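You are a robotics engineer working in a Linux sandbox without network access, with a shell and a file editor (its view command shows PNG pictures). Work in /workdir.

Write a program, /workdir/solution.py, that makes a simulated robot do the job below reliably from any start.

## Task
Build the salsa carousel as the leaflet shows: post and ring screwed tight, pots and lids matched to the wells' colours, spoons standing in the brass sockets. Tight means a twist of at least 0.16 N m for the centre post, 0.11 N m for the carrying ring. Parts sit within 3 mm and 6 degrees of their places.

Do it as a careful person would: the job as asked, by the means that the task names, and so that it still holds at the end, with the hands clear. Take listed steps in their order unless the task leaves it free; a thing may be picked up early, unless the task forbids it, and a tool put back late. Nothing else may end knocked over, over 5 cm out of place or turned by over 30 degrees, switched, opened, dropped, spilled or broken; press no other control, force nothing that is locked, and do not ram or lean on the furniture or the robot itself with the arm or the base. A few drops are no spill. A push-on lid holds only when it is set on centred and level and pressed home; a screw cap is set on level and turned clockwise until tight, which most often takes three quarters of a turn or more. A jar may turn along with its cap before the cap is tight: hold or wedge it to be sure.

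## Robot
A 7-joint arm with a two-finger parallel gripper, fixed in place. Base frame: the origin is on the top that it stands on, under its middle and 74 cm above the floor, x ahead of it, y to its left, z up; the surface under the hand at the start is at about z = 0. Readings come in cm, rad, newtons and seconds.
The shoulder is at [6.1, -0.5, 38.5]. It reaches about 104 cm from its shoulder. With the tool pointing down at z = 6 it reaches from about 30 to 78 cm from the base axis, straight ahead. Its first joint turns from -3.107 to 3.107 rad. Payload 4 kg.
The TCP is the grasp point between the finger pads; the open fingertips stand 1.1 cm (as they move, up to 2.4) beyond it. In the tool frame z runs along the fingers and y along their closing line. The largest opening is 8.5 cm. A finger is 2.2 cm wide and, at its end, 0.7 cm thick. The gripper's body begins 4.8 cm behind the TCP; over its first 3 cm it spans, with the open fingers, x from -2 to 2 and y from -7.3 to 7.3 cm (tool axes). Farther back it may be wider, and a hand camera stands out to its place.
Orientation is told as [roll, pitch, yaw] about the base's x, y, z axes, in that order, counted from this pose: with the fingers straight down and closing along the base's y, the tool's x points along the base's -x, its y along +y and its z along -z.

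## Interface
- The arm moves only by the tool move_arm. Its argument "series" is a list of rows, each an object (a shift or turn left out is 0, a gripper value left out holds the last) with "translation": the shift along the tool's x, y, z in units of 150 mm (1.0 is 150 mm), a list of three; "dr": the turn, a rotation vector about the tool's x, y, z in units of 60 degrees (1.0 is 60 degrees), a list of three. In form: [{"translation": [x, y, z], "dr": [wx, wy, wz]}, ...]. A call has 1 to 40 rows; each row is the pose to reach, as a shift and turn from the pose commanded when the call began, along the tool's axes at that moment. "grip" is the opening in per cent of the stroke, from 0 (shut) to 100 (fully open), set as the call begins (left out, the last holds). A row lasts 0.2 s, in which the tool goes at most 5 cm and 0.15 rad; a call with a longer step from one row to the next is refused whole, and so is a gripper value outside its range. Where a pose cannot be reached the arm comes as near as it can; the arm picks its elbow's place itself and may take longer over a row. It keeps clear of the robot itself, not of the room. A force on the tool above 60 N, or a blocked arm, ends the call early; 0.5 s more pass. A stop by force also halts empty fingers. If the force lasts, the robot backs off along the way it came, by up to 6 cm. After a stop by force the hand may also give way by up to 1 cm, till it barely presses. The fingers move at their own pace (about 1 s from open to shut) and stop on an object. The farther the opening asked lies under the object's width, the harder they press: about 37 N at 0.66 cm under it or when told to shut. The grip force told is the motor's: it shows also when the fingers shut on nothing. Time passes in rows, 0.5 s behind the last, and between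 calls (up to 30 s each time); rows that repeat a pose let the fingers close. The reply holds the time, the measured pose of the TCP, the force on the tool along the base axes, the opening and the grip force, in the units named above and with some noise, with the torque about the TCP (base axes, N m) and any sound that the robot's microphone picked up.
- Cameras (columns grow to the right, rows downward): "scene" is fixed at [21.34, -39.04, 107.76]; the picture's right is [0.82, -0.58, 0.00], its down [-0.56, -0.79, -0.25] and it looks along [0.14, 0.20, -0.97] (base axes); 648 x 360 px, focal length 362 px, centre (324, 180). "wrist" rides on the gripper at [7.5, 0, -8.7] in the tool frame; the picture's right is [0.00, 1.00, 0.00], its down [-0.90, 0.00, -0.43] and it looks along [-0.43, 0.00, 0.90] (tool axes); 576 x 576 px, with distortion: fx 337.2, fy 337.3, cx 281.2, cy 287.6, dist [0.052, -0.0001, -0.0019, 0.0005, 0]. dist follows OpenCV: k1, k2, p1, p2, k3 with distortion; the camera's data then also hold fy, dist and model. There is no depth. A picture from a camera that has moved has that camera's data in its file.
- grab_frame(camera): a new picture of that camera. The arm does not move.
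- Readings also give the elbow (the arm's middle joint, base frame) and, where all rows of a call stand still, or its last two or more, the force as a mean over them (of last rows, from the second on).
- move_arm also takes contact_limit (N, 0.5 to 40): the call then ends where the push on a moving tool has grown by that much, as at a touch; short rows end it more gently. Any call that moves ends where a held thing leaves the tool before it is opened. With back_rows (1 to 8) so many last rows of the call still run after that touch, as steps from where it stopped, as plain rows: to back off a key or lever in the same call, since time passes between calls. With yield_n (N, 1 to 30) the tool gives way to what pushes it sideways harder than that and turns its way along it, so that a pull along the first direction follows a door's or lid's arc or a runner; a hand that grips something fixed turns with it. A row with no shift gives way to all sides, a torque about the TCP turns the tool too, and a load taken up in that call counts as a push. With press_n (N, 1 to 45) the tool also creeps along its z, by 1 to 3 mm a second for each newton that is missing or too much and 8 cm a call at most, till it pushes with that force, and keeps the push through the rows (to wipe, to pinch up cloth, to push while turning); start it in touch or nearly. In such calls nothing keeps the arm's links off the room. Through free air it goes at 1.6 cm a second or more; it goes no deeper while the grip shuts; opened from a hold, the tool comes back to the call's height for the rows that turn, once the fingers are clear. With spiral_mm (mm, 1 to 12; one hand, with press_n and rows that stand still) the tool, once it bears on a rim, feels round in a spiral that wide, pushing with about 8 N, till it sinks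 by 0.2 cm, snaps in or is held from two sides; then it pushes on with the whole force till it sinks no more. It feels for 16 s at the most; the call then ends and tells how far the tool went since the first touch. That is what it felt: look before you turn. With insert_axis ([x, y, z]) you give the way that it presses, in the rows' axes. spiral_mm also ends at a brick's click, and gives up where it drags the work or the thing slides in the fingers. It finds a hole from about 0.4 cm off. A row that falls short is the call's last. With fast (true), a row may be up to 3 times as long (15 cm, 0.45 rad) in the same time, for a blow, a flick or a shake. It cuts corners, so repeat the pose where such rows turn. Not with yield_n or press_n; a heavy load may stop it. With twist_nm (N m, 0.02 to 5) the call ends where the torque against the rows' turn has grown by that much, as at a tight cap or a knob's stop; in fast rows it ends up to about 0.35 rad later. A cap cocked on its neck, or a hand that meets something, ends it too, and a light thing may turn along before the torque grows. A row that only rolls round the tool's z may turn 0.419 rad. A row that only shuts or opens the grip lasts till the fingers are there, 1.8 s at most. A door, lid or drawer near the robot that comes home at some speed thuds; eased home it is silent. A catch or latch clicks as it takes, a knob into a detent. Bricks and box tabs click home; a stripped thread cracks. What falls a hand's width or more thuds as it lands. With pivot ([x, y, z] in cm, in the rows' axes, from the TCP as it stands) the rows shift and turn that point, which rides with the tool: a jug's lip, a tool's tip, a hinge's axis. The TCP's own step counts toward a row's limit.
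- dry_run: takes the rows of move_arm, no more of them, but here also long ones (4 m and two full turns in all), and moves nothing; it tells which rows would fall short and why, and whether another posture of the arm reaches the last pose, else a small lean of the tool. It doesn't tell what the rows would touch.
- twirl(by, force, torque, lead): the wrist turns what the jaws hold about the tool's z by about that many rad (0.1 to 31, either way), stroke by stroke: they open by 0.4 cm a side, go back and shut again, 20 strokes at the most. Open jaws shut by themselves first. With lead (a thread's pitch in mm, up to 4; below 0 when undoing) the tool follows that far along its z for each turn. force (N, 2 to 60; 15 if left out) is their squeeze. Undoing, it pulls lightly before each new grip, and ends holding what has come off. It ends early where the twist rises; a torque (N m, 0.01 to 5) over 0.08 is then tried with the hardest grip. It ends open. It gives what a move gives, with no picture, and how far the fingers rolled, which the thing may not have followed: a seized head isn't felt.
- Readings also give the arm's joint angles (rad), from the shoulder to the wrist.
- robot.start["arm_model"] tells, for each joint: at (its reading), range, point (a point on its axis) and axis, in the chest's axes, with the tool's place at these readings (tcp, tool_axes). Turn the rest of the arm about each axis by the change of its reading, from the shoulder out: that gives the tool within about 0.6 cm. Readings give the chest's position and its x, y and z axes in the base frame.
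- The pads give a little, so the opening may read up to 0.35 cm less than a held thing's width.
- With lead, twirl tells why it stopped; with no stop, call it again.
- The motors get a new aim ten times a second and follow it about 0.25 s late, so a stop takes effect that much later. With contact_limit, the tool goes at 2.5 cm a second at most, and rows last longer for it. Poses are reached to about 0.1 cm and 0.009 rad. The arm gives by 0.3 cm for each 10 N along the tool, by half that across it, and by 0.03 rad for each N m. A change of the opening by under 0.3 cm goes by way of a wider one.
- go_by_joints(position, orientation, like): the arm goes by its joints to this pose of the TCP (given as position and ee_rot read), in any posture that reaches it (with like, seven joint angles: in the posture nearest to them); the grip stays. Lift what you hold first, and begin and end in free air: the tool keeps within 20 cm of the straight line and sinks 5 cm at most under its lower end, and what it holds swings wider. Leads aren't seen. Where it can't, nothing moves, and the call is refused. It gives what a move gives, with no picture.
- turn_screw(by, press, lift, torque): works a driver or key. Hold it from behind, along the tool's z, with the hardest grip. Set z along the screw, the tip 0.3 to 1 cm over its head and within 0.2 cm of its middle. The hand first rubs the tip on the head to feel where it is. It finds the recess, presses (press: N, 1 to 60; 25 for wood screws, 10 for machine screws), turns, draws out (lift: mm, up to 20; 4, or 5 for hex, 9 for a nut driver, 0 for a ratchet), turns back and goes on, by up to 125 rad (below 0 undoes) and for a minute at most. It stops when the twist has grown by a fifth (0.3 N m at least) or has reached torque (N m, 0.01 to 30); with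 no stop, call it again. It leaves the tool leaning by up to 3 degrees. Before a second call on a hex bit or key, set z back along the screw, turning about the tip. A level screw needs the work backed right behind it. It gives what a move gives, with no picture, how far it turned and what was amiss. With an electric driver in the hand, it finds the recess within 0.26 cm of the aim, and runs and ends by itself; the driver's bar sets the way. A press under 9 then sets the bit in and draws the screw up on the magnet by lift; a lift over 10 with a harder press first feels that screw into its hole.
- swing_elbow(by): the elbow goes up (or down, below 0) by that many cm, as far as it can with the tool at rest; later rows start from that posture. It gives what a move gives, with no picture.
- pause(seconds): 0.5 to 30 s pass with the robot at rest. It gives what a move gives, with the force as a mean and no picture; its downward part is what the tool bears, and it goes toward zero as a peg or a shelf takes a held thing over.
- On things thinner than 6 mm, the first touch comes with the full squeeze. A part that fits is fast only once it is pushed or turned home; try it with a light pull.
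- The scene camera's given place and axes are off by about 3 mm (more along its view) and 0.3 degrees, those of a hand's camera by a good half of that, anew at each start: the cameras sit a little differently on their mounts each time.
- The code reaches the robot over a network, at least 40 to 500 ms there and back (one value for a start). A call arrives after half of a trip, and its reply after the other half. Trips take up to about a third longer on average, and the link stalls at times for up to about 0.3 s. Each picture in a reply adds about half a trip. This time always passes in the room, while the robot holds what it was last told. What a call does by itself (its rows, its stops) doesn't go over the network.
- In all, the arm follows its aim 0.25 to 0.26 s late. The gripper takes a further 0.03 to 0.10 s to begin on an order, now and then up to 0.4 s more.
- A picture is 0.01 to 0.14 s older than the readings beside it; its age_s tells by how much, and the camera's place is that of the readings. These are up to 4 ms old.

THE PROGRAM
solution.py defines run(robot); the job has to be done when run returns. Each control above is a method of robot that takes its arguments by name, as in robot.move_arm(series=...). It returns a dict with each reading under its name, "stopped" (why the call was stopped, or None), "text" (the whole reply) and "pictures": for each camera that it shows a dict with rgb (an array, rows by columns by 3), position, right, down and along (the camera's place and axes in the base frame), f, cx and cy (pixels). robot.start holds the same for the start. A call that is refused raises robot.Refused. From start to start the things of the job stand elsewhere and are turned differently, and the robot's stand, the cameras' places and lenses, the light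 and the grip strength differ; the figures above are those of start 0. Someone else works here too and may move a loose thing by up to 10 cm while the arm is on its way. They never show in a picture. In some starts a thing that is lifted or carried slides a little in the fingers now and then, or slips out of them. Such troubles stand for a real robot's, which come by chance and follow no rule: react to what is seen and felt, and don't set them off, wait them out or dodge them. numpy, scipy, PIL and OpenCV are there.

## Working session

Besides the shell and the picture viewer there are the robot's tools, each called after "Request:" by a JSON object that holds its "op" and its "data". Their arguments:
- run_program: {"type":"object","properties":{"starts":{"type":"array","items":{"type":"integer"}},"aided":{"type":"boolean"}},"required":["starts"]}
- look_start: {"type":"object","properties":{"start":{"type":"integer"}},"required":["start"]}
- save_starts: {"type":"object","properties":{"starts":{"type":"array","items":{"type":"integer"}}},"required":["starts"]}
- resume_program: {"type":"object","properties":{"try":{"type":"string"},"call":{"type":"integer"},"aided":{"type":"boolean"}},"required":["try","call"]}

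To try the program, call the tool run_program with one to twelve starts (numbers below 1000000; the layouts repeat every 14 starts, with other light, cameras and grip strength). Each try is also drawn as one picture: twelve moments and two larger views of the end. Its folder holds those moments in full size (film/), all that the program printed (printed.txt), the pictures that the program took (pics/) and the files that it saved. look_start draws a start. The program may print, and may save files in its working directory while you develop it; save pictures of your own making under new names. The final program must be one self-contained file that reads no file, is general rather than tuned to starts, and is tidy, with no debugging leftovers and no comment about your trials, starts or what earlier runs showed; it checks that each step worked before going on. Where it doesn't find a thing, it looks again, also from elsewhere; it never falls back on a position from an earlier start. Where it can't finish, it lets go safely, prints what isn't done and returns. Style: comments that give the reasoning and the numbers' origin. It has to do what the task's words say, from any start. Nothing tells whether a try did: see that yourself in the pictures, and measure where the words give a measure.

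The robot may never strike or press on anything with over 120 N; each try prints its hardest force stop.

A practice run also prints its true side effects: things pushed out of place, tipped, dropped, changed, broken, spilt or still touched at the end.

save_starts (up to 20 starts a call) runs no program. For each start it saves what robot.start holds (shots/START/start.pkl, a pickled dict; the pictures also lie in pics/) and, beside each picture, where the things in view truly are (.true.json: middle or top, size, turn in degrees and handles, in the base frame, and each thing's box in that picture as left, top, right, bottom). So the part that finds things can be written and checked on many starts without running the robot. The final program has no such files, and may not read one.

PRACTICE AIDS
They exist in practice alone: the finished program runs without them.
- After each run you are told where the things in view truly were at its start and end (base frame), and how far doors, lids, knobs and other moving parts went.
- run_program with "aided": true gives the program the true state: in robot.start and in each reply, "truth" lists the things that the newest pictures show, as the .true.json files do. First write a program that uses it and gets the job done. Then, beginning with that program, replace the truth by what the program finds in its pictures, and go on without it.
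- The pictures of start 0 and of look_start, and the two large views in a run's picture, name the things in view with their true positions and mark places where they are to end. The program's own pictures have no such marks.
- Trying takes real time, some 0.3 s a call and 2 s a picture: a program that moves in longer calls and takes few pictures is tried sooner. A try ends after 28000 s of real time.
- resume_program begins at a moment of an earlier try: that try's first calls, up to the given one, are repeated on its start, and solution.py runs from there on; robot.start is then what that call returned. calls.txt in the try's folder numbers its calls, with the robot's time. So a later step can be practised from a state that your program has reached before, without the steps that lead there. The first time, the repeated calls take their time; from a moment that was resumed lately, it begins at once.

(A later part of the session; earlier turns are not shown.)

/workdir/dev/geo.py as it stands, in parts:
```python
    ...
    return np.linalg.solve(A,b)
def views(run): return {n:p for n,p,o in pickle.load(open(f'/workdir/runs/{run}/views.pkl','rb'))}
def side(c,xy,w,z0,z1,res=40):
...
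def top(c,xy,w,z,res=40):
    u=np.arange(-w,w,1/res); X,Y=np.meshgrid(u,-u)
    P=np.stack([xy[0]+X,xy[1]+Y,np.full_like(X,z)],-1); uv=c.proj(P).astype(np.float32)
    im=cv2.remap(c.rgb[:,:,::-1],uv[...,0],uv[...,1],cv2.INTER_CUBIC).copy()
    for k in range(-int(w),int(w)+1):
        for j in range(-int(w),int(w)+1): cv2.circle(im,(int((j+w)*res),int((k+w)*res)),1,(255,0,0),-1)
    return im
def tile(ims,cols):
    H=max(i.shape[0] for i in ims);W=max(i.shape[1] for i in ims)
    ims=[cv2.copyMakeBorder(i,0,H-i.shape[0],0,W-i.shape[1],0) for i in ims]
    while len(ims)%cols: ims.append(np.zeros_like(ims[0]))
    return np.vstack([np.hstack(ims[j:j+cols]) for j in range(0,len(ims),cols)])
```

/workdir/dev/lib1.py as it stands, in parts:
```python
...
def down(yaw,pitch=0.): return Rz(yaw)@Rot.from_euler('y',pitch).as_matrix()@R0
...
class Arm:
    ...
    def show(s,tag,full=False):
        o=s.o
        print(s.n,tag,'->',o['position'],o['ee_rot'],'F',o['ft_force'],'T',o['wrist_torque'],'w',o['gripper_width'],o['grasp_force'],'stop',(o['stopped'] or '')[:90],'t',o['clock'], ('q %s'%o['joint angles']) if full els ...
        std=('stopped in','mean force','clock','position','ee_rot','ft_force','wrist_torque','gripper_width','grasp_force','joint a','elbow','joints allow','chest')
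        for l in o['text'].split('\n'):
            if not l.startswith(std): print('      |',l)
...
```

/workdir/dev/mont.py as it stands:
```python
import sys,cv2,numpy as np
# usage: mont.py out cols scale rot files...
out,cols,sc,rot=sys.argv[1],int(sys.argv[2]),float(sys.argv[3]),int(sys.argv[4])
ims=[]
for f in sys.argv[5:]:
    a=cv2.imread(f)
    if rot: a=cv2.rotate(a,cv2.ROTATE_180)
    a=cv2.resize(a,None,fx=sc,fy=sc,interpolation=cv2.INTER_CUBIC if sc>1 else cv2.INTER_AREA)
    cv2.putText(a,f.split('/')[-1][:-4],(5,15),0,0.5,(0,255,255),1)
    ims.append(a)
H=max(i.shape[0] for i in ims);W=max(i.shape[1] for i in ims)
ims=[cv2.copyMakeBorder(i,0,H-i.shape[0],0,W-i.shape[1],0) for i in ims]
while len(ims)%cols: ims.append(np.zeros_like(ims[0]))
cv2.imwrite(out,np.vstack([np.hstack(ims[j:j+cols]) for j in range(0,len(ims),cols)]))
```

```bash
cd /workdir; tail -40 solution.py; find . -maxdepth 2 -name "013*" | head -20
```

```text
            psi1=(yaw-b1)%(2*np.pi); p0=np.arcsin(np.clip(-(Rz(-y0)@s.R)[0,2],-1,1))
            L=np.sqrt((r1-r0)**2+(max(r0,r1)*(b1-b0))**2+(p[2]-s.p[2])**2)
            n=max(1,int(np.ceil(max(L/step,np.hypot(b1+psi1-b0-psi0,pitch-p0)/0.14))))
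            P=[]
            for k in range(1,n+1):
                t=k/n; b=b0+(b1-b0)*t; r=r0+(r1-r0)*t
                P.append((np.array([6+r*np.cos(b),r*np.sin(b),s.p[2]+(p[2]-s.p[2])*t]),down(b+psi0+(psi1-psi0)*t,p0+(pitch-p0)*t)))
            s.run(P[:20],'travel %s %.2f'%(np.round(p,2),yaw),True,**kw)
            if n<=20: break
    def grip(s,w,n=1,**kw):
        s.take(s.r.move_arm(series=[{'translation':[0,0,0]}]*n,grip=float(np.clip(w/8.5*100,0,100)),**kw)); s.show('grip %.2f'%w); return s.o
    def call(s,name,**kw):
        s.take(getattr(s.r,name)(**kw)); s.show(name+str(kw),True)
        if name!='pause': s.sync()
        return s.o
    def snap(s,name,cam='wrist'):
        o=s.r.grab_frame(camera=cam); p=o['pictures'][cam]; s.n+=1; s.truth=o.get('truth') or s.truth
        s.log.append((name,p,dict({k:v for k,v in s.o.items() if k!='pictures'},truth=s.truth)))
        cv2.imwrite(f'v_{name}.png',p['rgb'][:,:,::-1]); return p
    def save(s): pickle.dump(s.log,open('views.pkl','wb'))
    def T(s,name): return [t for t in s.truth if t['name']==name]
    def tell(s,*names):
        for t in s.truth:
            if t['name'] in names: print('   TRUE',t['name'],t['centre'],t['yaw'],t['tilt'],t['foot_top_z'])
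def run(robot):
    a=Arm(robot)
    try: main(a)
    finally: a.save()
def at(c,z): return np.array([c[0],c[1],z])
def main(a):
    s=a.r.start['pictures']['scene']; aim=s['position']-s['along']*s['position'][2]/s['along'][2]
    b0=bearing(aim)
    a.line(at(a.p,36))
    for k,d in enumerate((-0.6,0,0.6,1.2)):
        b=b0+d
        a.travel([6+42*np.cos(b),42*np.sin(b),34],b+np.pi,0.35); a.snap(f'sv{k}')
    F=np.array(a.T('carousel foot')[0]['centre'][:2])
    for k,(psi,z,pit) in enumerate(((0.9,26,0.),(np.pi,17,0),(2*np.pi-0.9,22,0))):
        y=bearing(F)+psi
        a.travel(at(F,z),y,pit); a.snap(f'cal{k}')
./runs/013_start10
./runs/013_start21
./runs/013_start4
./runs/013_start8
./runs/013_start6
./runs/013_start9
./runs/013_start2
./runs/013_start5
./runs/013_start1
./runs/013_start13
./runs/013_start0
./runs/013_start17
```

```bash
cd /workdir/runs; python ../dev/mont.py ../dev/m1.png 4 0.75 1 013_start1/v_sv?.png 013_start9/v_sv?.png 013_start4/v_sv?.png
```

```text
(no output)
```

View /workdir/dev/m1.png

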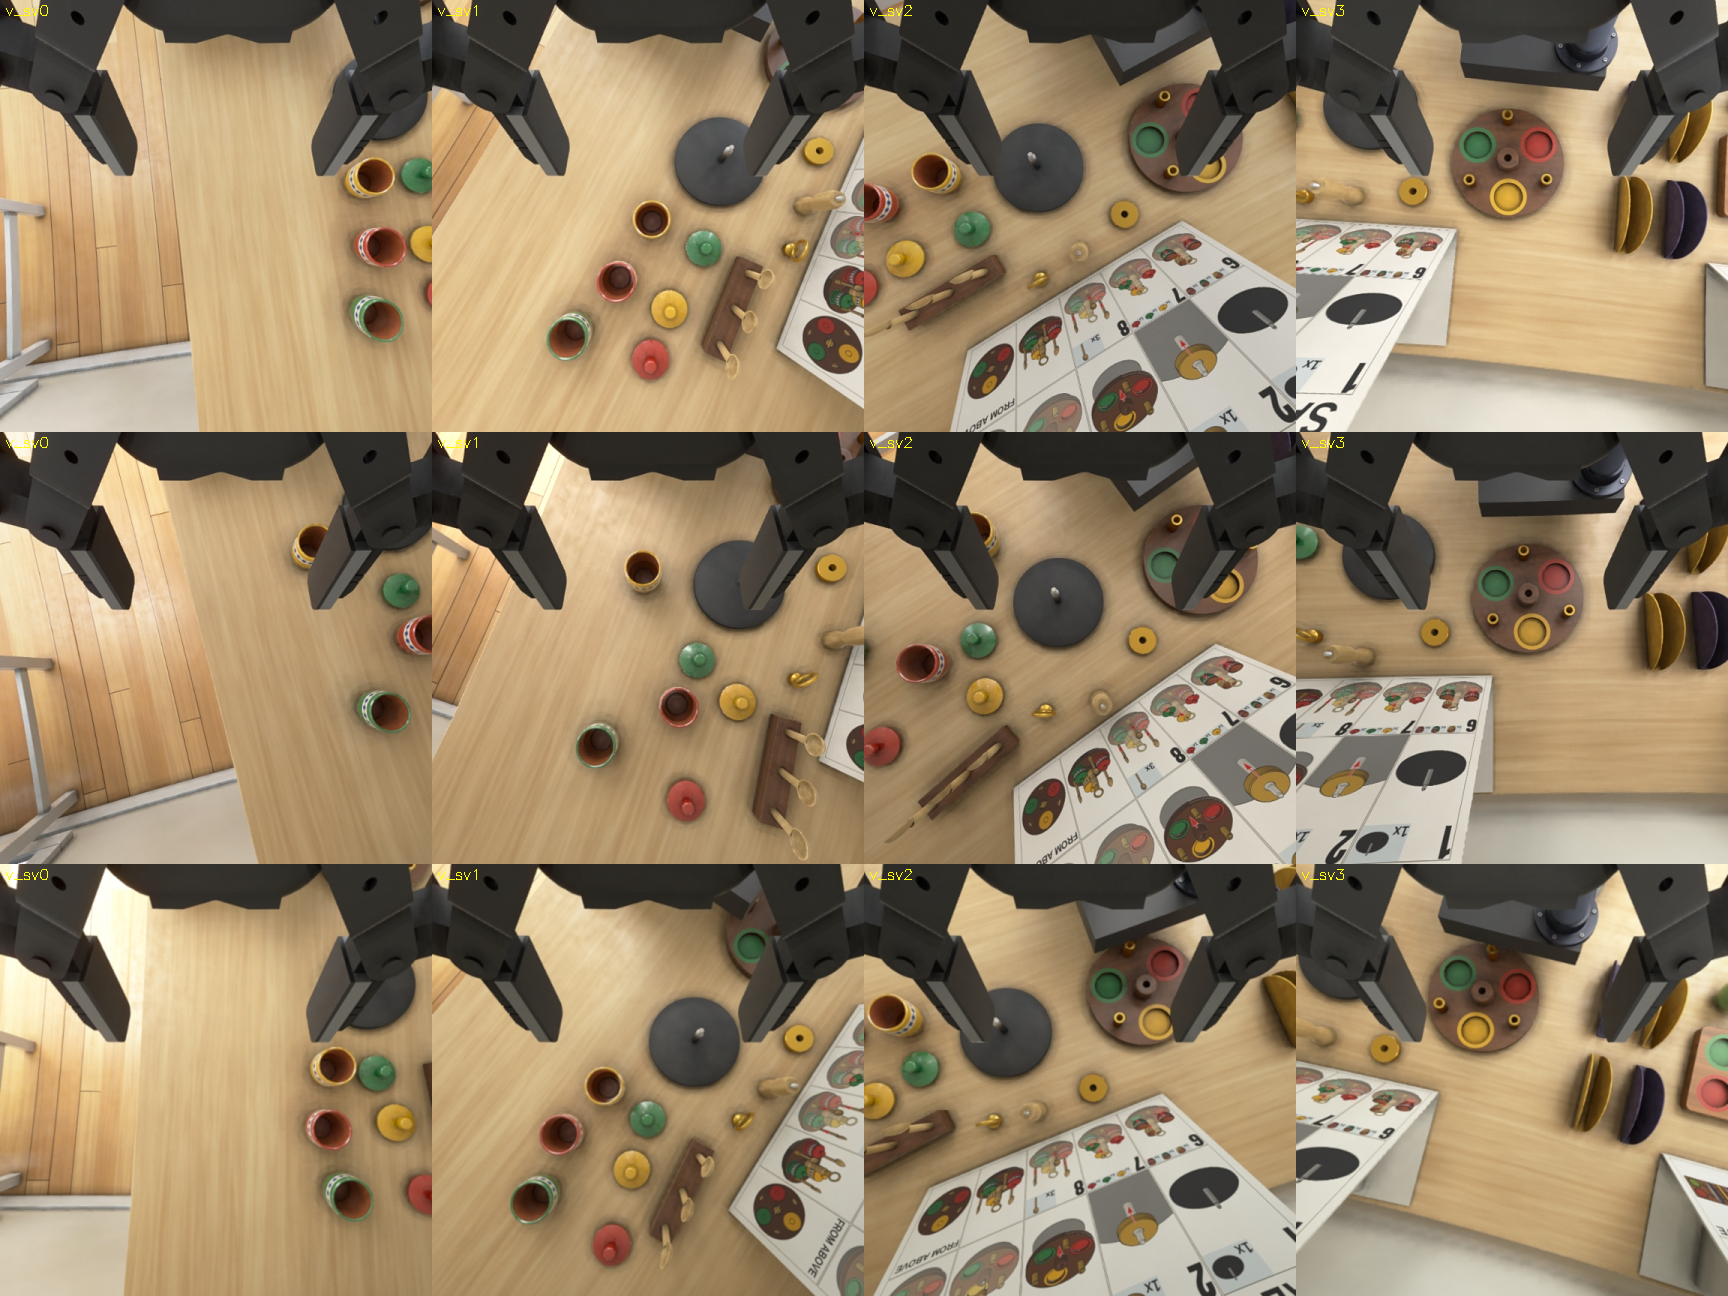

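```bash
cd /workdir/runs; python ../dev/mont.py ../dev/m1.png 4 0.75 1 013_start1/v_cal?.png 013_start10/v_cal1.png 003_start0/v_{post_s,cring_s,cring_t,bear_t,tt_t,pot_t,lid_s,spoon_s}.png; ls 006_start0/*.png 011_start0/v_*.png 012_start0/v_*.png 008_start0/v_*| xargs -n1 basename | tr '\n' ' '
```

```text
film.png v_b_done.png v_b_down.png v_b_held.png v_b_open.png v_b_over.png v_b_pre.png v_b_shut.png v_p_down.png v_p_held.png v_p_open.png v_p_over.png v_p_pre.png v_t_done.png v_t_down.png v_t_held.png v_t_held0.png v_t_open.png v_t_over.png v_t_pre.png v_c_down.png v_c_held.png v_c_open.png v_c_over.png v_c_pre.png v_c_shut.png v_c_tight.png v_p_done.png v_p_tight2.png v_c_done.png v_lid0_done.png v_lid0_down.png v_lid0_held.png v_lid0_open.png v_lid0_over.png v_lid0_pre.png v_lid1_done.png v_lid1_down.png v_lid1_held.png v_lid1_open.png v_lid1_over.png v_lid1_pre.png v_lid2_done.png v_lid2_down.png v_lid2_held.png v_lid2_open.png v_lid2_over.png v_lid2_pre.png v_pot0_done.png v_pot0_down.png v_pot0_held.png v_pot0_open.png v_pot0_over.png v_pot0_pre.png v_pot1_done.png v_pot1_down.png v_pot1_held.png v_pot1_open.png v_pot1_over.png v_pot1_pre.png v_pot2_done.png v_pot2_down.png v_pot2_held.png v_pot2_open.png v_pot2_over.png v_pot2_pre.png v_end0.png v_end1.png v_end2.png v_s0_done.png v_s0_down.png v_s0_held.png v_s0_open.png v_s0_over.png v_s0_pre.png v_s0_shut.png v_s1_done.png v_s1_down.png v_s1_held.png v_s1_open.png v_s1_over.png v_s1_pre.png v_s1_shut.png v_s2_done.png v_s2_down.png v_s2_held.png v_s2_open.png v_s2_over.png v_s2_pre.png v_s2_shut.png 
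```

View /workdir/dev/m1.png

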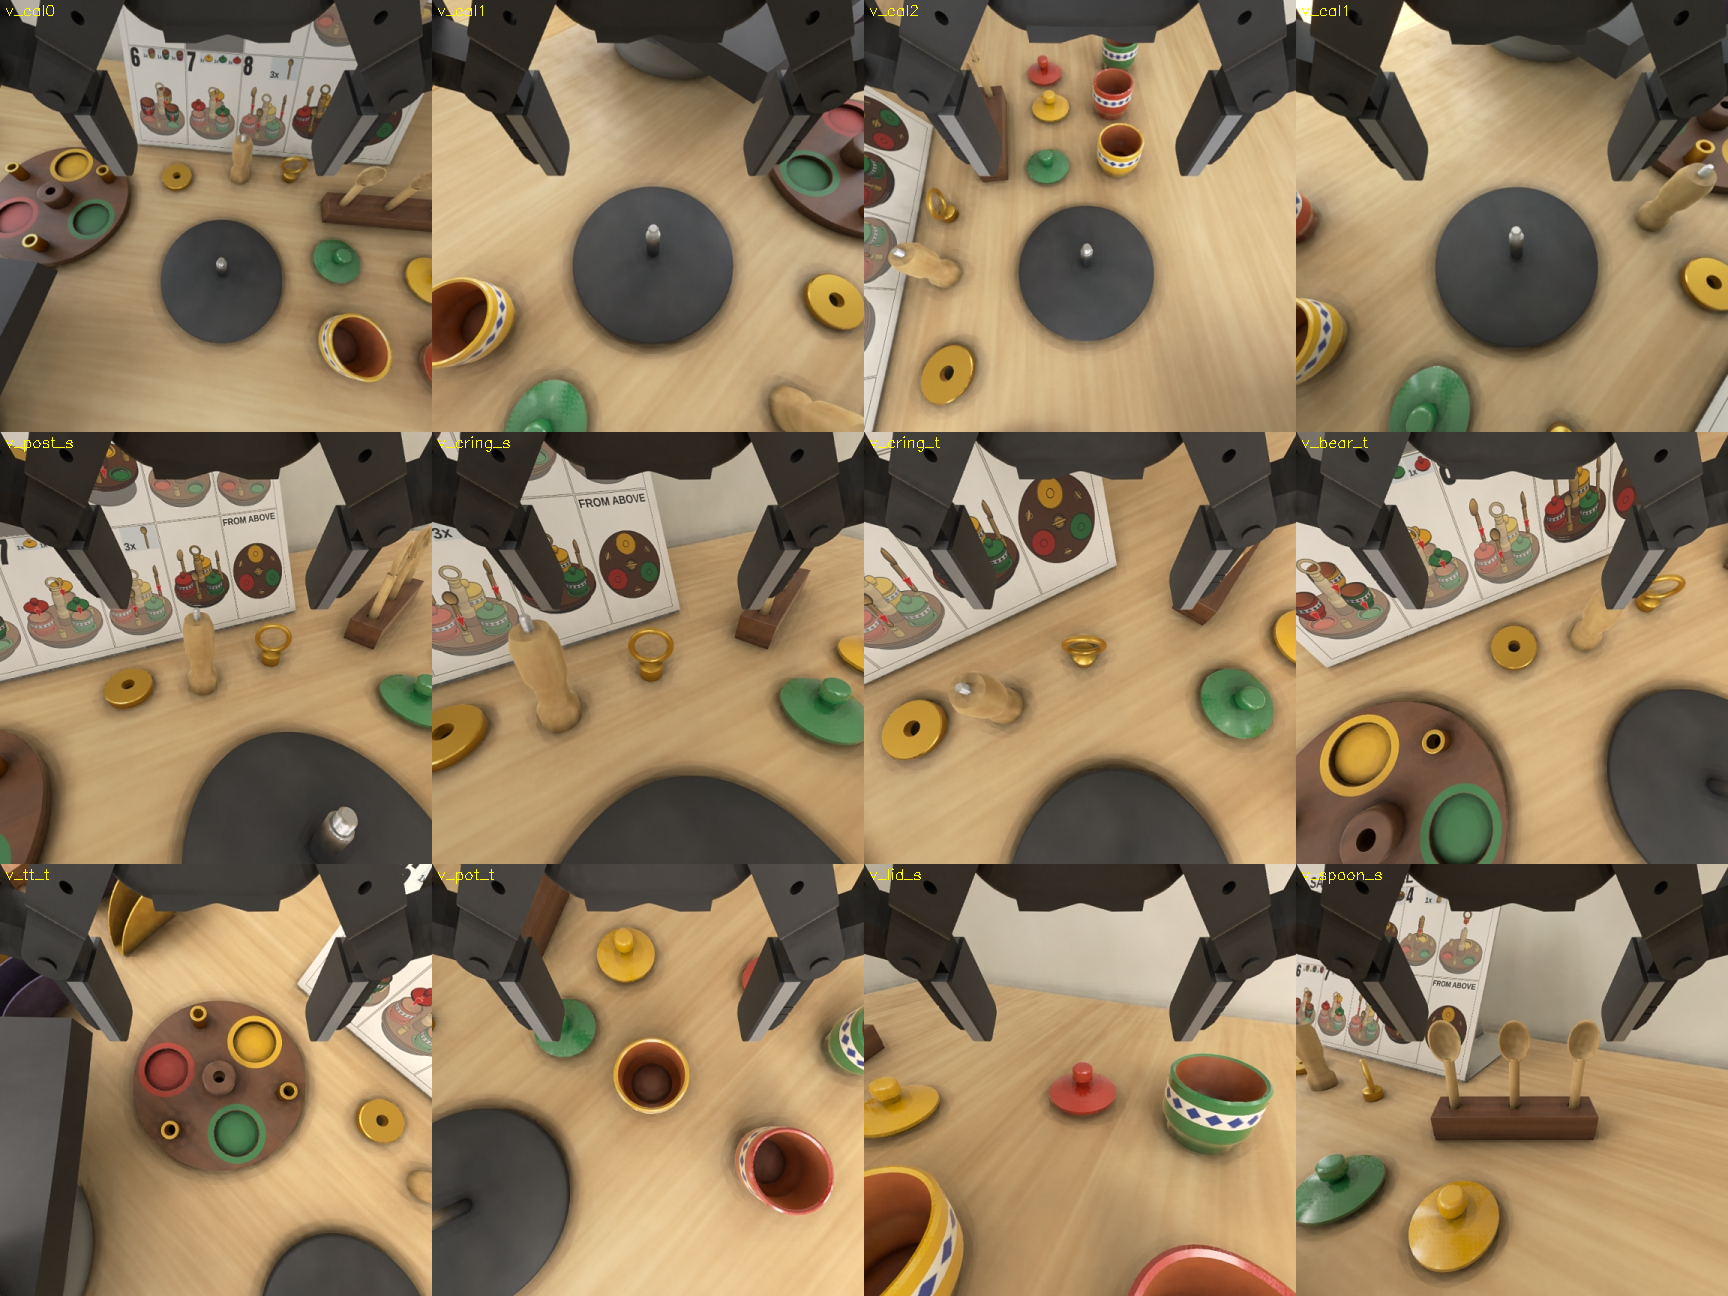

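```bash
cd /workdir/runs; python ../dev/mont.py ../dev/m1.png 4 0.75 1 006_start0/v_{b_over,t_over,p_open,p_over}.png 008_start0/v_{c_open,c_over}.png 011_start0/v_{pot1_over,lid1_over}.png 012_start0/v_{s0_open,s0_held,s1_over,end0}.png
```

```text
(no output)
```

View /workdir/dev/m1.png

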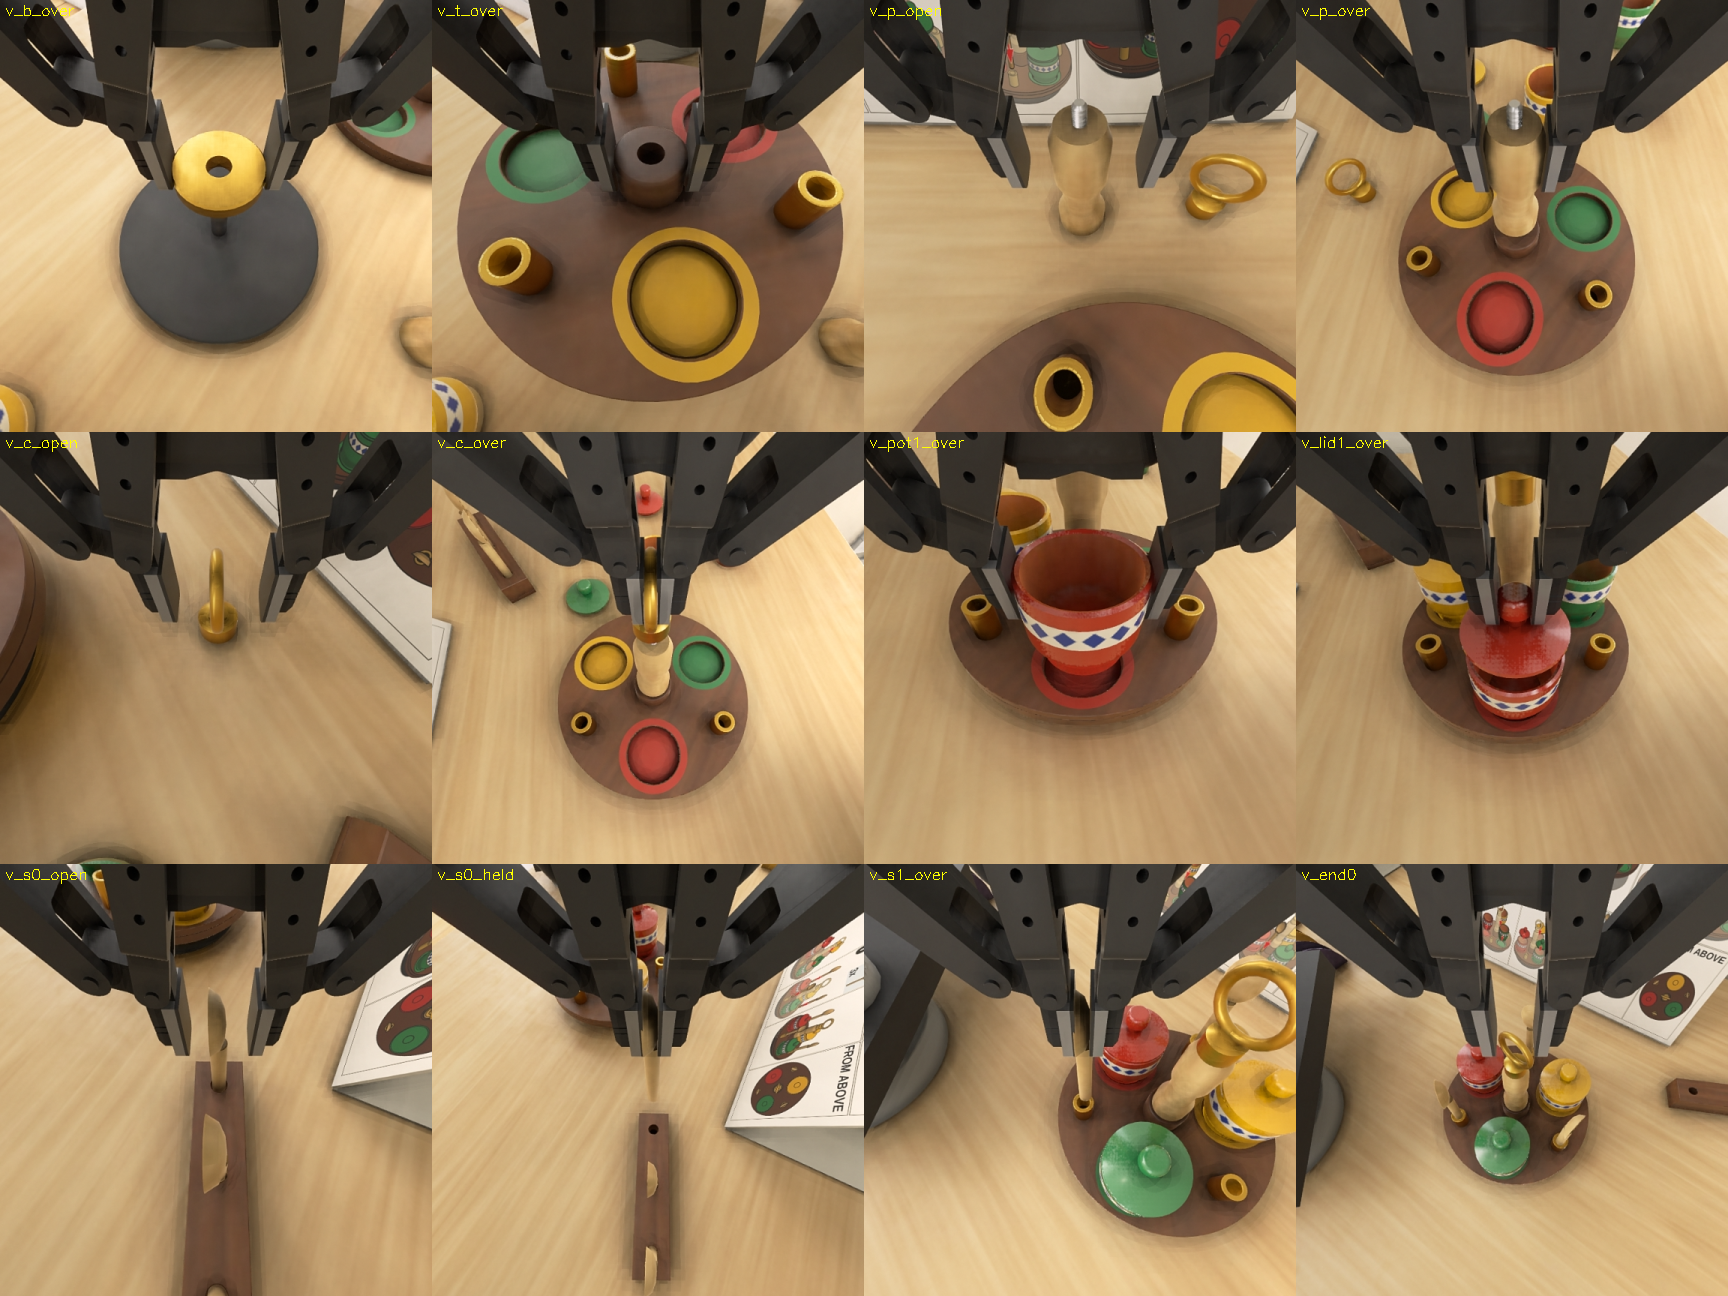

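```bash
cd /workdir/dev; cat > t3.py <<'E'
from geo import *
L=pickle.load(open('/workdir/runs/003_start0/views.pkl','rb'))
V={n:p for n,p,o in L}
print({k:(v if k!='rgb' else v.shape) for k,v in V['foot_s'].items()})
def crop(run,name,cx,cy,h=72,s=3):
    im=cv2.imread(f'/workdir/runs/{run}/v_{name}.png')[::-1,::-1]
    return cv2.resize(im[cy-h:cy+h,cx-h:cx+h],None,fx=s,fy=s,interpolation=cv2.INTER_CUBIC)
ims=[crop('003_start0','cring_s',530,500-0,44,5)[:432,:432],crop('003_start0','cring_s',292,295,44,5)[:432,:432],crop('003_start0','cring_s',145,320,86,2.5),crop('003_start0','lid_s',292,300,54,4),
crop('003_start0','lid_s',472,320,86,2.5),crop('003_start0','spoon_s',290,270,72,3),crop('012_start0','s0_open',288,240,86,2.5),crop('012_start0','s0_open',288,390,72,3),
crop('003_start0','post_s',455,525,44,5)[:432,:432],crop('006_start0','b_over',292,230,72,3),crop('006_start0','p_open',288,220,108,2),crop('006_start0','t_over',120,350,72,3)]
cv2.imwrite('m1.png',tile(ims,4))
E
python t3.py
```

```text
{'position': array([22.78, -5.42, 31.25]), 'right': array([ 9.0e-04,  1.0e+00, -1.8e-03]), 'down': array([7.609e-01, 5.000e-04, 6.488e-01]), 'along': array([ 0.6488, -0.002 , -0.7609]), 'f': 337.2, 'cx': 281.2, 'cy': 287.6, 'fy': 337.3, 'dist': array([ 0.052 , -0.0001, -0.0019,  0.0005,  0.    ]), 'model': 'radial', 'age_s': 0.037, 'rgb': (576, 576, 3)}
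```

View /workdir/dev/m1.png

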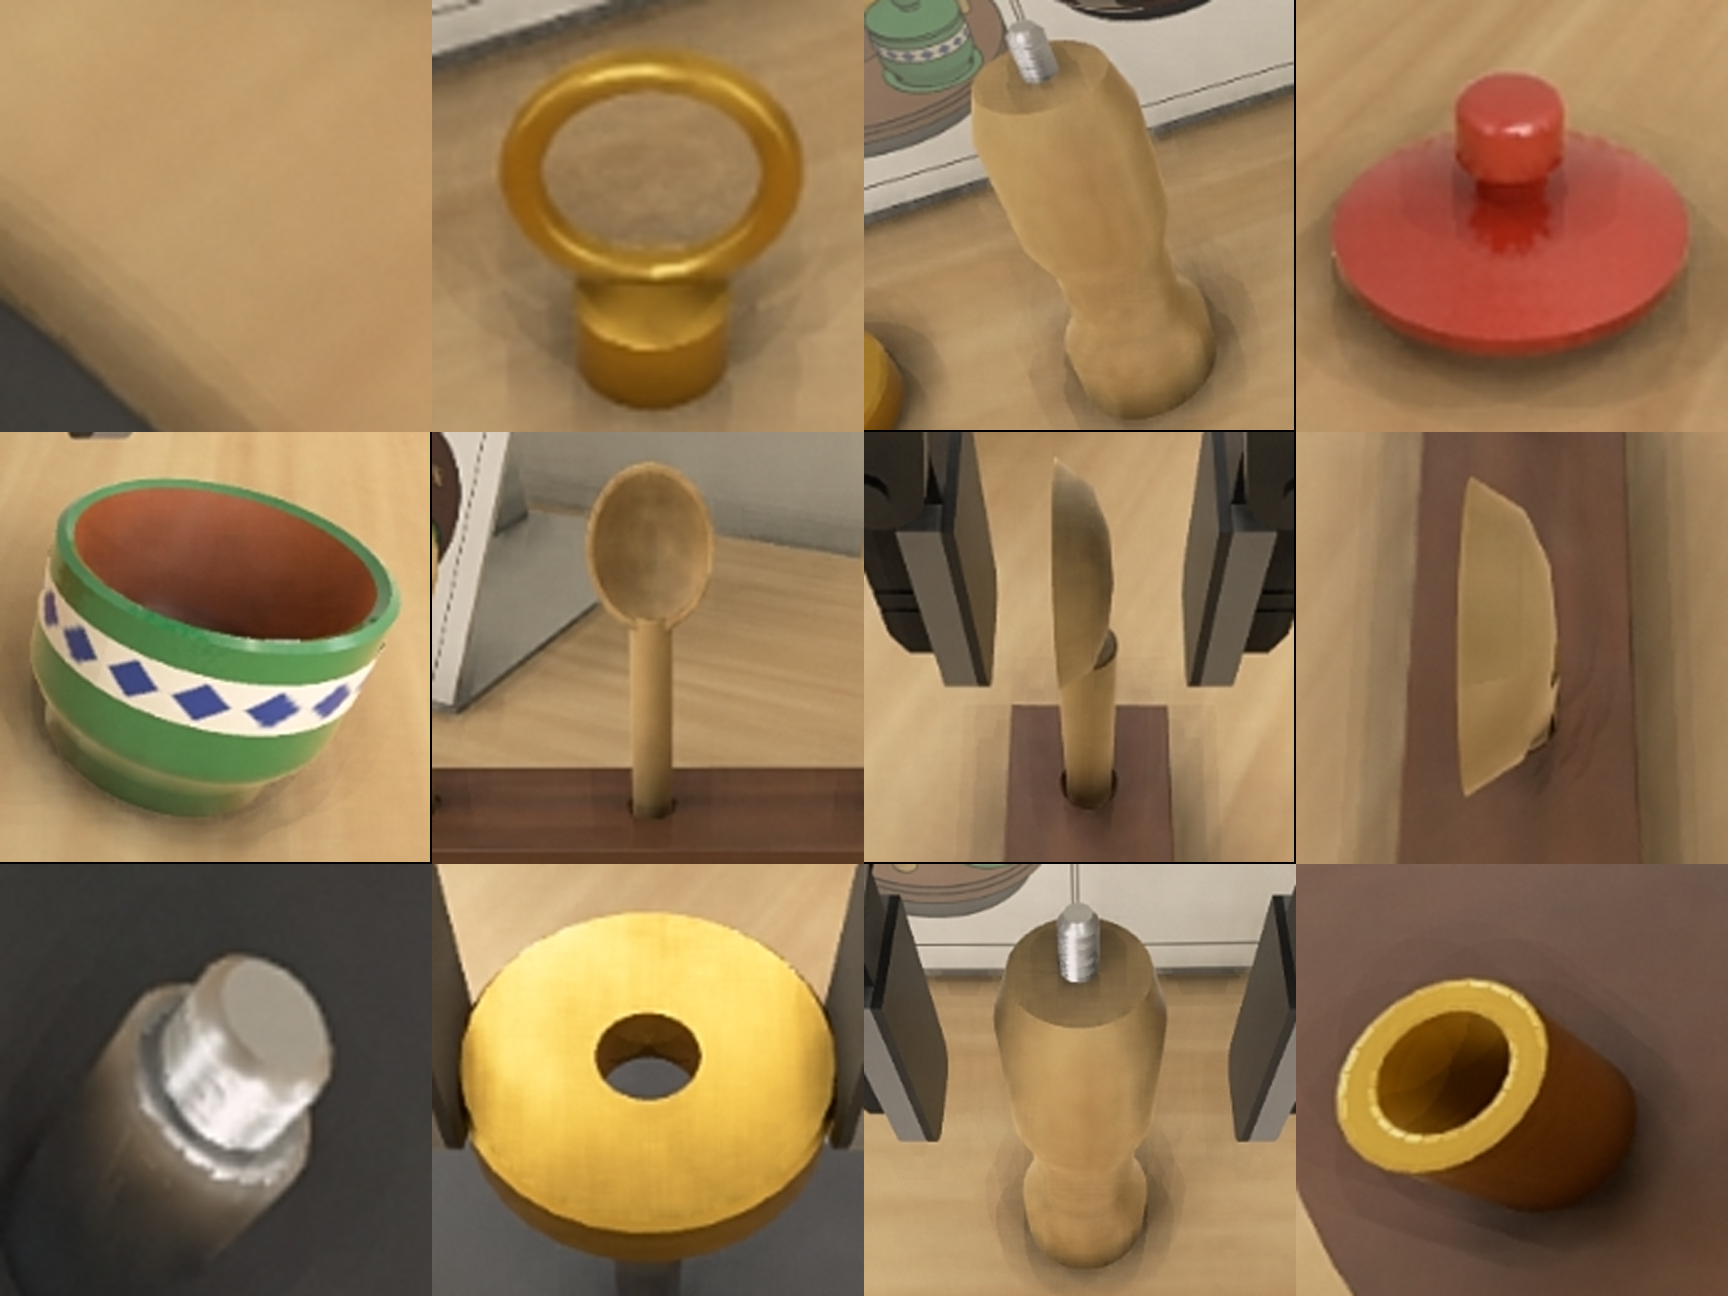

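```bash
mkdir -p /workdir/src; cd /workdir/src; cat > a_base.py <<'E'
import cv2
import numpy as np
from scipy.spatial.transform import Rotation

PI = np.pi
UP = np.array([0.0, 0.0, 1.0])
TOOL_DOWN = np.diag([-1.0, 1.0, -1.0])  # the tool's axes at roll = pitch = yaw = 0


# ---------------------------------------------------------------- poses

def rot(vector):
    return cv2.Rodrigues(np.asarray(vector, float))[0]


def rotvec(matrix):
    return Rotation.from_matrix(matrix).as_rotvec()


def rot_z(angle):
    return rot([0.0, 0.0, angle])


def wrap(angle):
    return (angle + PI) % (2 * PI) - PI


def unit(vector):
    return vector / np.maximum(np.linalg.norm(vector, axis=-1, keepdims=True), 1e-12)


def heading(vector):
    return np.arctan2(vector[1], vector[0])


def level(angle):
    return np.array([np.cos(angle), np.sin(angle), 0.0])


def swing(a, b):
    """The shortest turn that takes direction a to direction b, as a rotation vector."""
    axis = np.cross(a, b)
    return unit(axis) * np.arctan2(np.linalg.norm(axis), a @ b)


class Pose:
    """A place p and axes R. a * b chains poses, a(points) maps points, a + v shifts in the base frame."""

    def __init__(self, p=(0, 0, 0), R=np.eye(3)):
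        self.p, self.R = np.array(p, float), np.array(R, float)

    def __mul__(self, other):
        return Pose(self(other.p), self.R @ other.R)

    def __add__(self, shift):
        return Pose(self.p + shift, self.R)

    def __call__(self, points):
        return np.asarray(points, float) @ self.R.T + self.p

    def inv(self):
        return Pose(-self.R.T @ self.p, self.R.T)

    def nudged(self, twist):
        """Shifted by twist[:3] along its own axes and turned by twist[3:] about them."""
        return self * Pose(twist[:3], rot(twist[3:]))

    @property
    def yaw(self):
        return heading(self.R[:, 0])

    @property
    def tilt(self):
        return np.arccos(np.clip(self.R[2, 2], -1, 1))


def upright(x, y, z=0.0, yaw=0.0):
    return Pose((x, y, z), rot_z(yaw))

E
cat > b_shape.py <<'E'

# ---------------------------------------------------------------- shapes

def circle(r, z, count=None):
    count = count or max(8, int(2 * PI * r / 0.25))
    a = (np.arange(count) + 0.5) * 2 * PI / count
    return np.c_[r * np.cos(a), r * np.sin(a), np.full(count, z)]


class Lathe:
    """A turned body. Its profile of (r, z) runs outward along the bottom, up, and inward over the top."""

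    CELL = 0.02

    def __init__(self, profile, at=(0, 0, 0), axes=np.eye(3), crease=0.6):
        self.profile = np.array(profile, float)
        self.at, self.axes = np.array(at, float), np.array(axes, float)
        self.back = np.linalg.inv(self.axes)
        self.runs = np.roll(self.profile, -1, 0) - self.profile
        self.normals = unit(self.runs[:, ::-1] * [1, -1])
        bend = np.arctan2(self.runs[:, 1], self.runs[:, 0])
        self.sharp = wrap(bend - np.roll(bend, 1)) > crease
        self.low, high = self.profile[:, 1].min(), self.profile[:, 1].max()
        wide = self.profile[:, 0].max()
        self.middle = self.outward([0, 0, (self.low + high) / 2])
        self.reach = np.hypot(wide, (high - self.low) / 2) * np.linalg.norm(self.axes, 2)
        # The section, shrunk a little so that a ray that grazes the body counts as free.
        section = np.zeros((int((high - self.low) / self.CELL) + 5, int(wide / self.CELL) + 3), np.uint8)
        cv2.fillPoly(section, [np.int32(np.round((self.profile - [0, self.low]) / self.CELL + [0, 2]))], 1)
        self.section = cv2.erode(section, np.ones((5, 5), np.uint8)).astype(bool)

    def outward(self, points):
        return np.asarray(points, float) @ self.axes.T + self.at

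    def holds(self, points):
        q = (points - self.at) @ self.back.T
        row = np.clip((q[..., 2] - self.low) / self.CELL + 2.5, 0, self.section.shape[0] - 1)
        col = np.minimum(np.hypot(q[..., 0], q[..., 1]) / self.CELL + 0.5, self.section.shape[1] - 1)
        return self.section[row.astype(int), col.astype(int)]

    def edges(self, eye):
        """Points on the creases and on the outline as seen from eye, and the edges' directions there."""
        eye = self.back @ (eye - self.at)
        points, ways = [], []
        for k, ((r, z), (nr, nz)) in enumerate(zip(self.profile, self.normals)):
            if r > 0:
                ring = circle(r, z)
                out, rise = ring[:, :2] @ eye[:2] / r - r, eye[2] - z
                front, before = nr * out + nz * rise > 0, self.normals[k - 1] @ [out, rise + 0 * out] > 0
                ring = ring[(front | before) if self.sharp[k] else (front != before)]
                points.append(ring)
                ways.append(np.cross(UP, ring))
            # A cone's outline lies at the two bearings where its normal is square to the line of sight.
            dr, dz = self.runs[k]
            if abs(nr) > 1e-3 and r + r + dr > 0:
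                cosine = (r - nz * (eye[2] - z) / nr) / max(np.hypot(*eye[:2]), 1e-6)
                count = int(np.ceil(np.hypot(dr, dz) / 0.25))
                for side in (1, -1) if abs(cosine) < 1 else ():
                    e = level(heading(eye) + side * np.arccos(cosine))
                    way = e * dr + UP * dz
                    points.append(e * r + UP * z + np.outer((np.arange(count) + 0.5) / count, way))
                    ways.append(np.tile(way, (count, 1)))
        return self.outward(np.vstack(points)), unit(np.vstack(ways) @ self.axes.T)

    def skin(self):
        """Points about 1 cm apart on the surface."""
        rings = []
        for start, run in zip(self.profile, self.runs):
            for t in np.arange(0, 1, 1 / np.ceil(np.linalg.norm(run) + 1e-6)):
                r, z = start + t * run
                rings.append(circle(r, z, max(4, int(2 * PI * r))))
        return self.outward(np.vstack(rings))


class Mark(Lathe):
    """A painted circle or the mouth of a recess: an edge without a body."""

    def __init__(self, r, z, at=(0, 0, 0)):
        super().__init__([(r, z - 0.01), (r, z), (r - 0.01, z)], at)
        self.sharp = np.array([False, True, False])

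    def edges(self, eye):
        ring = circle(*self.profile[1])
        return self.outward(ring), unit(np.cross(UP, ring))


class Box:
    def __init__(self, low, high):
        low, high = np.array(low, float), np.array(high, float)
        self.middle, self.half = (low + high) / 2, (high - low) / 2
        self.reach = np.linalg.norm(self.half)

    def holds(self, points):
        return np.all(np.abs(points - self.middle) < self.half - 0.04, -1)

    def edges(self, eye):
        points, ways = [], []
        for k in range(3):
            along = np.arange(0.12 - self.half[k], self.half[k], 0.25)
            for signs in ((0, 1, 1), (0, 1, -1), (0, -1, 1), (0, -1, -1)):
                points.append(self.middle + np.roll(signs, k) * self.half + np.outer(along, np.eye(3)[k]))
                ways.append(np.tile(np.eye(3)[k], (len(along), 1)))
        return np.vstack(points), np.vstack(ways)

    def skin(self):
        grid = np.stack(np.meshgrid(*[np.linspace(-h, h, int(2 * h) + 2) for h in self.half]), -1).reshape(-1, 3)
        return self.middle + grid[np.any(np.abs(grid) > self.half - 1e-6, 1)]


def hidden(points, eye, things):
    """Which points lie behind one of the (bodies, pose) things, by walking along the lines of sight."""
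    result = np.zeros(len(points), bool)
    for bodies, pose in things:
        local = pose.inv()
        start = local(points)
        rays = unit(local(eye) - start)
        for body in bodies:
            if isinstance(body, Mark):
                continue
            ahead = np.sum((body.middle - start) * rays, 1)
            chord2 = body.reach ** 2 - np.sum((body.middle - start) ** 2, 1) + ahead ** 2
            chord = np.sqrt(np.maximum(chord2, 0))
            near = np.flatnonzero((chord2 > 0) & (ahead + chord > 0) & ~result)
            if len(near):
                steps = np.maximum(ahead - chord, 0.1)[near, None] + np.arange(0, 2 * body.reach, 0.16)
                result[near] = body.holds(start[near, None] + steps[..., None] * rays[near, None]).any(1)
    return result

E
cat > c_hand.py <<'E'

# ---------------------------------------------------------------- the hand

def fingertip(width):
    """How far the fingertips stand beyond the TCP: they swing on 5.7 cm links, from 2.4 shut to 1.1 open."""
    return 2.4 - 5.7 + np.sqrt(5.7 ** 2 - max(width / 2 - 0.63, 0) ** 2)


def hand_prisms(width):
    """The gripper as convex (y, z) outlines, each with its half thickness along the tool's x."""
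    y, tip = width / 2, fingertip(width)
    angle = np.arcsin(min((y - 0.57) / 5.75, 1)) + 0.1
    knuckle = np.array([3.06, -8.35]) + 3.17 * level(0.68 - angle)[:2]
    side = [([(y, tip), (y + 0.75, tip), (y + 1.4, tip - 2.2), (y + 1.4, tip - 3.75), (y, tip - 3.75)], 1.1),
            ([(y + 0.1, tip - 3.75), (y + 1.4, tip - 3.2), (y + 3.2, tip - 4.8), knuckle + (0.7, 0),
              (3.0, -9.0), (0.6, -7.7)], 1.95)]
    palm = [([(-3.7, -6.4), (3.7, -6.4), (3.7, -8), (-3.7, -8)], 2.0),
            ([(-3.7, -7.3), (3.7, -7.3), (3.7, -14), (-3.7, -14)], 3.75)]
    return [(np.array(outline) * (s, 1), half) for outline, half in side for s in (1, -1)] + \
           [(np.array(outline), half) for outline, half in palm]


def hand_corners(width):
    return [np.vstack([np.c_[np.full(len(outline), x), outline] for x in (-half, half)])
            for outline, half in hand_prisms(width)]

E
cat > d_view.py <<'E'

# ---------------------------------------------------------------- pictures

def sample(image, uv):
    flat = np.float32(uv).reshape(-1, 2)
    padded = np.zeros((-(-len(flat) // 1024) * 1024, 2), np.float32)  # remap takes no maps over 32767 long
    padded[:len(flat)] = flat
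    found = cv2.remap(image, padded.reshape(-1, 1024, 2), None, cv2.INTER_LINEAR, borderMode=cv2.BORDER_CONSTANT)
    return found.reshape((-1,) + image.shape[2:])[:len(flat)].reshape(uv.shape[:-1] + image.shape[2:])


class View:
    """A picture of the wrist camera. mount is the shared correction of the camera's given place."""

    def __init__(self, picture, tool, width, mount):
        u, _, vt = np.linalg.svd(np.array([picture['right'], picture['down'], picture['along']], float).T)
        self.given = Pose(picture['position'], u @ vt)
        self.tool, self.mount = tool, mount
        self.focal = np.array([picture['f'], picture.get('fy', picture['f'])])
        self.centre = np.array([picture['cx'], picture['cy']])
        self.lens = np.array(picture.get('dist', np.zeros(5)), float)
        self.rgb = np.asarray(picture['rgb'])
        # In logarithms an edge is as strong in the shade as in the light; 30 keeps the grain of dark areas down.
        self.log = np.log(cv2.GaussianBlur(np.float32(self.rgb), (0, 0), 0.6) + 30)
        hand = np.zeros(self.rgb.shape[:2], np.uint8)
        for corners in hand_corners(width):
            corners[:, 2] = np.maximum(corners[:, 2], -8.0)  # the rest lies behind the camera
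            uv = np.clip(self.project(tool(corners)), -3000, 3000)
            cv2.fillConvexPoly(hand, cv2.convexHull(np.int32(uv)), 1)
        hand[[0, -1]] = hand[:, [0, -1]] = 1
        self.free = np.float32(1 - cv2.dilate(hand, np.ones((9, 9), np.uint8)))

    @property
    def camera(self):
        return self.given.nudged(self.mount)

    def project(self, points):
        q = self.camera.inv()(points)
        depth = np.maximum(q[..., 2], 1e-3)
        x, y = q[..., 0] / depth, q[..., 1] / depth
        r2 = np.minimum(x * x + y * y, 3.0)  # the lens model holds only as far as the picture's corners
        k1, k2, p1, p2, k3 = self.lens[:5]
        gain = 1 + r2 * (k1 + r2 * (k2 + r2 * k3))
        xc, yc = np.clip(x, -2, 2), np.clip(y, -2, 2)
        return self.centre + self.focal * np.stack([x * gain + 2 * p1 * xc * yc + p2 * (r2 + 2 * xc * xc),
                                                    y * gain + p1 * (r2 + 2 * yc * yc) + 2 * p2 * xc * yc], -1)

    def shows(self, points):
        return sample(self.free, self.project(points)) > 0.99

E
cat > /workdir/dev/dv.py <<'E'
import sys,pickle,glob,os
def load_src(*names):
    code=''.join(open(f).read() for f in sorted(glob.glob('/workdir/src/[a-y]_*.py')) if not names or os.path.basename(f)[0] in names)
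    g={}; exec(compile(code,'src','exec'),g); return g
globals().update(load_src())
from geo import tile
def tool_of(o): return Pose(o['position'],Rotation.from_euler('xyz',o['ee_rot']).as_matrix()@TOOL_DOWN)
def load(run,mount=None):
    mount=np.zeros(6) if mount is None else mount; V={}
    for n,p,o in pickle.load(open(f'/workdir/runs/{run}/views.pkl','rb')):
        if p['rgb'].shape[0]!=576: continue
        v=View(p,tool_of(o),o['gripper_width'],mount); v.truth=o.get('truth'); v.o=o; v.name=n; V[n]=v
    return V
def draw(v,pts=(),s=1,box=None,mask=False):
    im=v.rgb[:,:,::-1].copy()
    if mask: im[v.free<0.5]=im[v.free<0.5]//2+np.uint8([90,0,0])
    x0,y0,x1,y1=box or (0,0,576,576)
    im=cv2.resize(im[y0:y1,x0:x1],None,fx=s,fy=s,interpolation=cv2.INTER_CUBIC)
    for uv,c in pts:
        for u in uv: cv2.circle(im,(int((u[0]-x0+0.5)*s*16-8),int((u[1]-y0+0.5)*s*16-8)),14,c,-1,cv2.LINE_AA,4)
    im=np.ascontiguousarray(im[::-1,::-1]); cv2.putText(im,getattr(v,'name',''),(4,14),0,0.5,(0,255,255),1); return im
E
cd /workdir/dev; cat > t3.py <<'E'
from dv import *
A=load('006_start0');B=load('012_start0');C=load('011_start0');D=load('013_start10')
cv2.imwrite('m1.png',tile([draw(v,mask=True,s=0.75) for v in (D['cal1'],C['pot1_over'],A['b_over'],A['t_over'],A['p_over'],C['lid1_over'],B['s0_held'],B['s0_open'])],4))
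E
python t3.py
```

```text
(no output)
```

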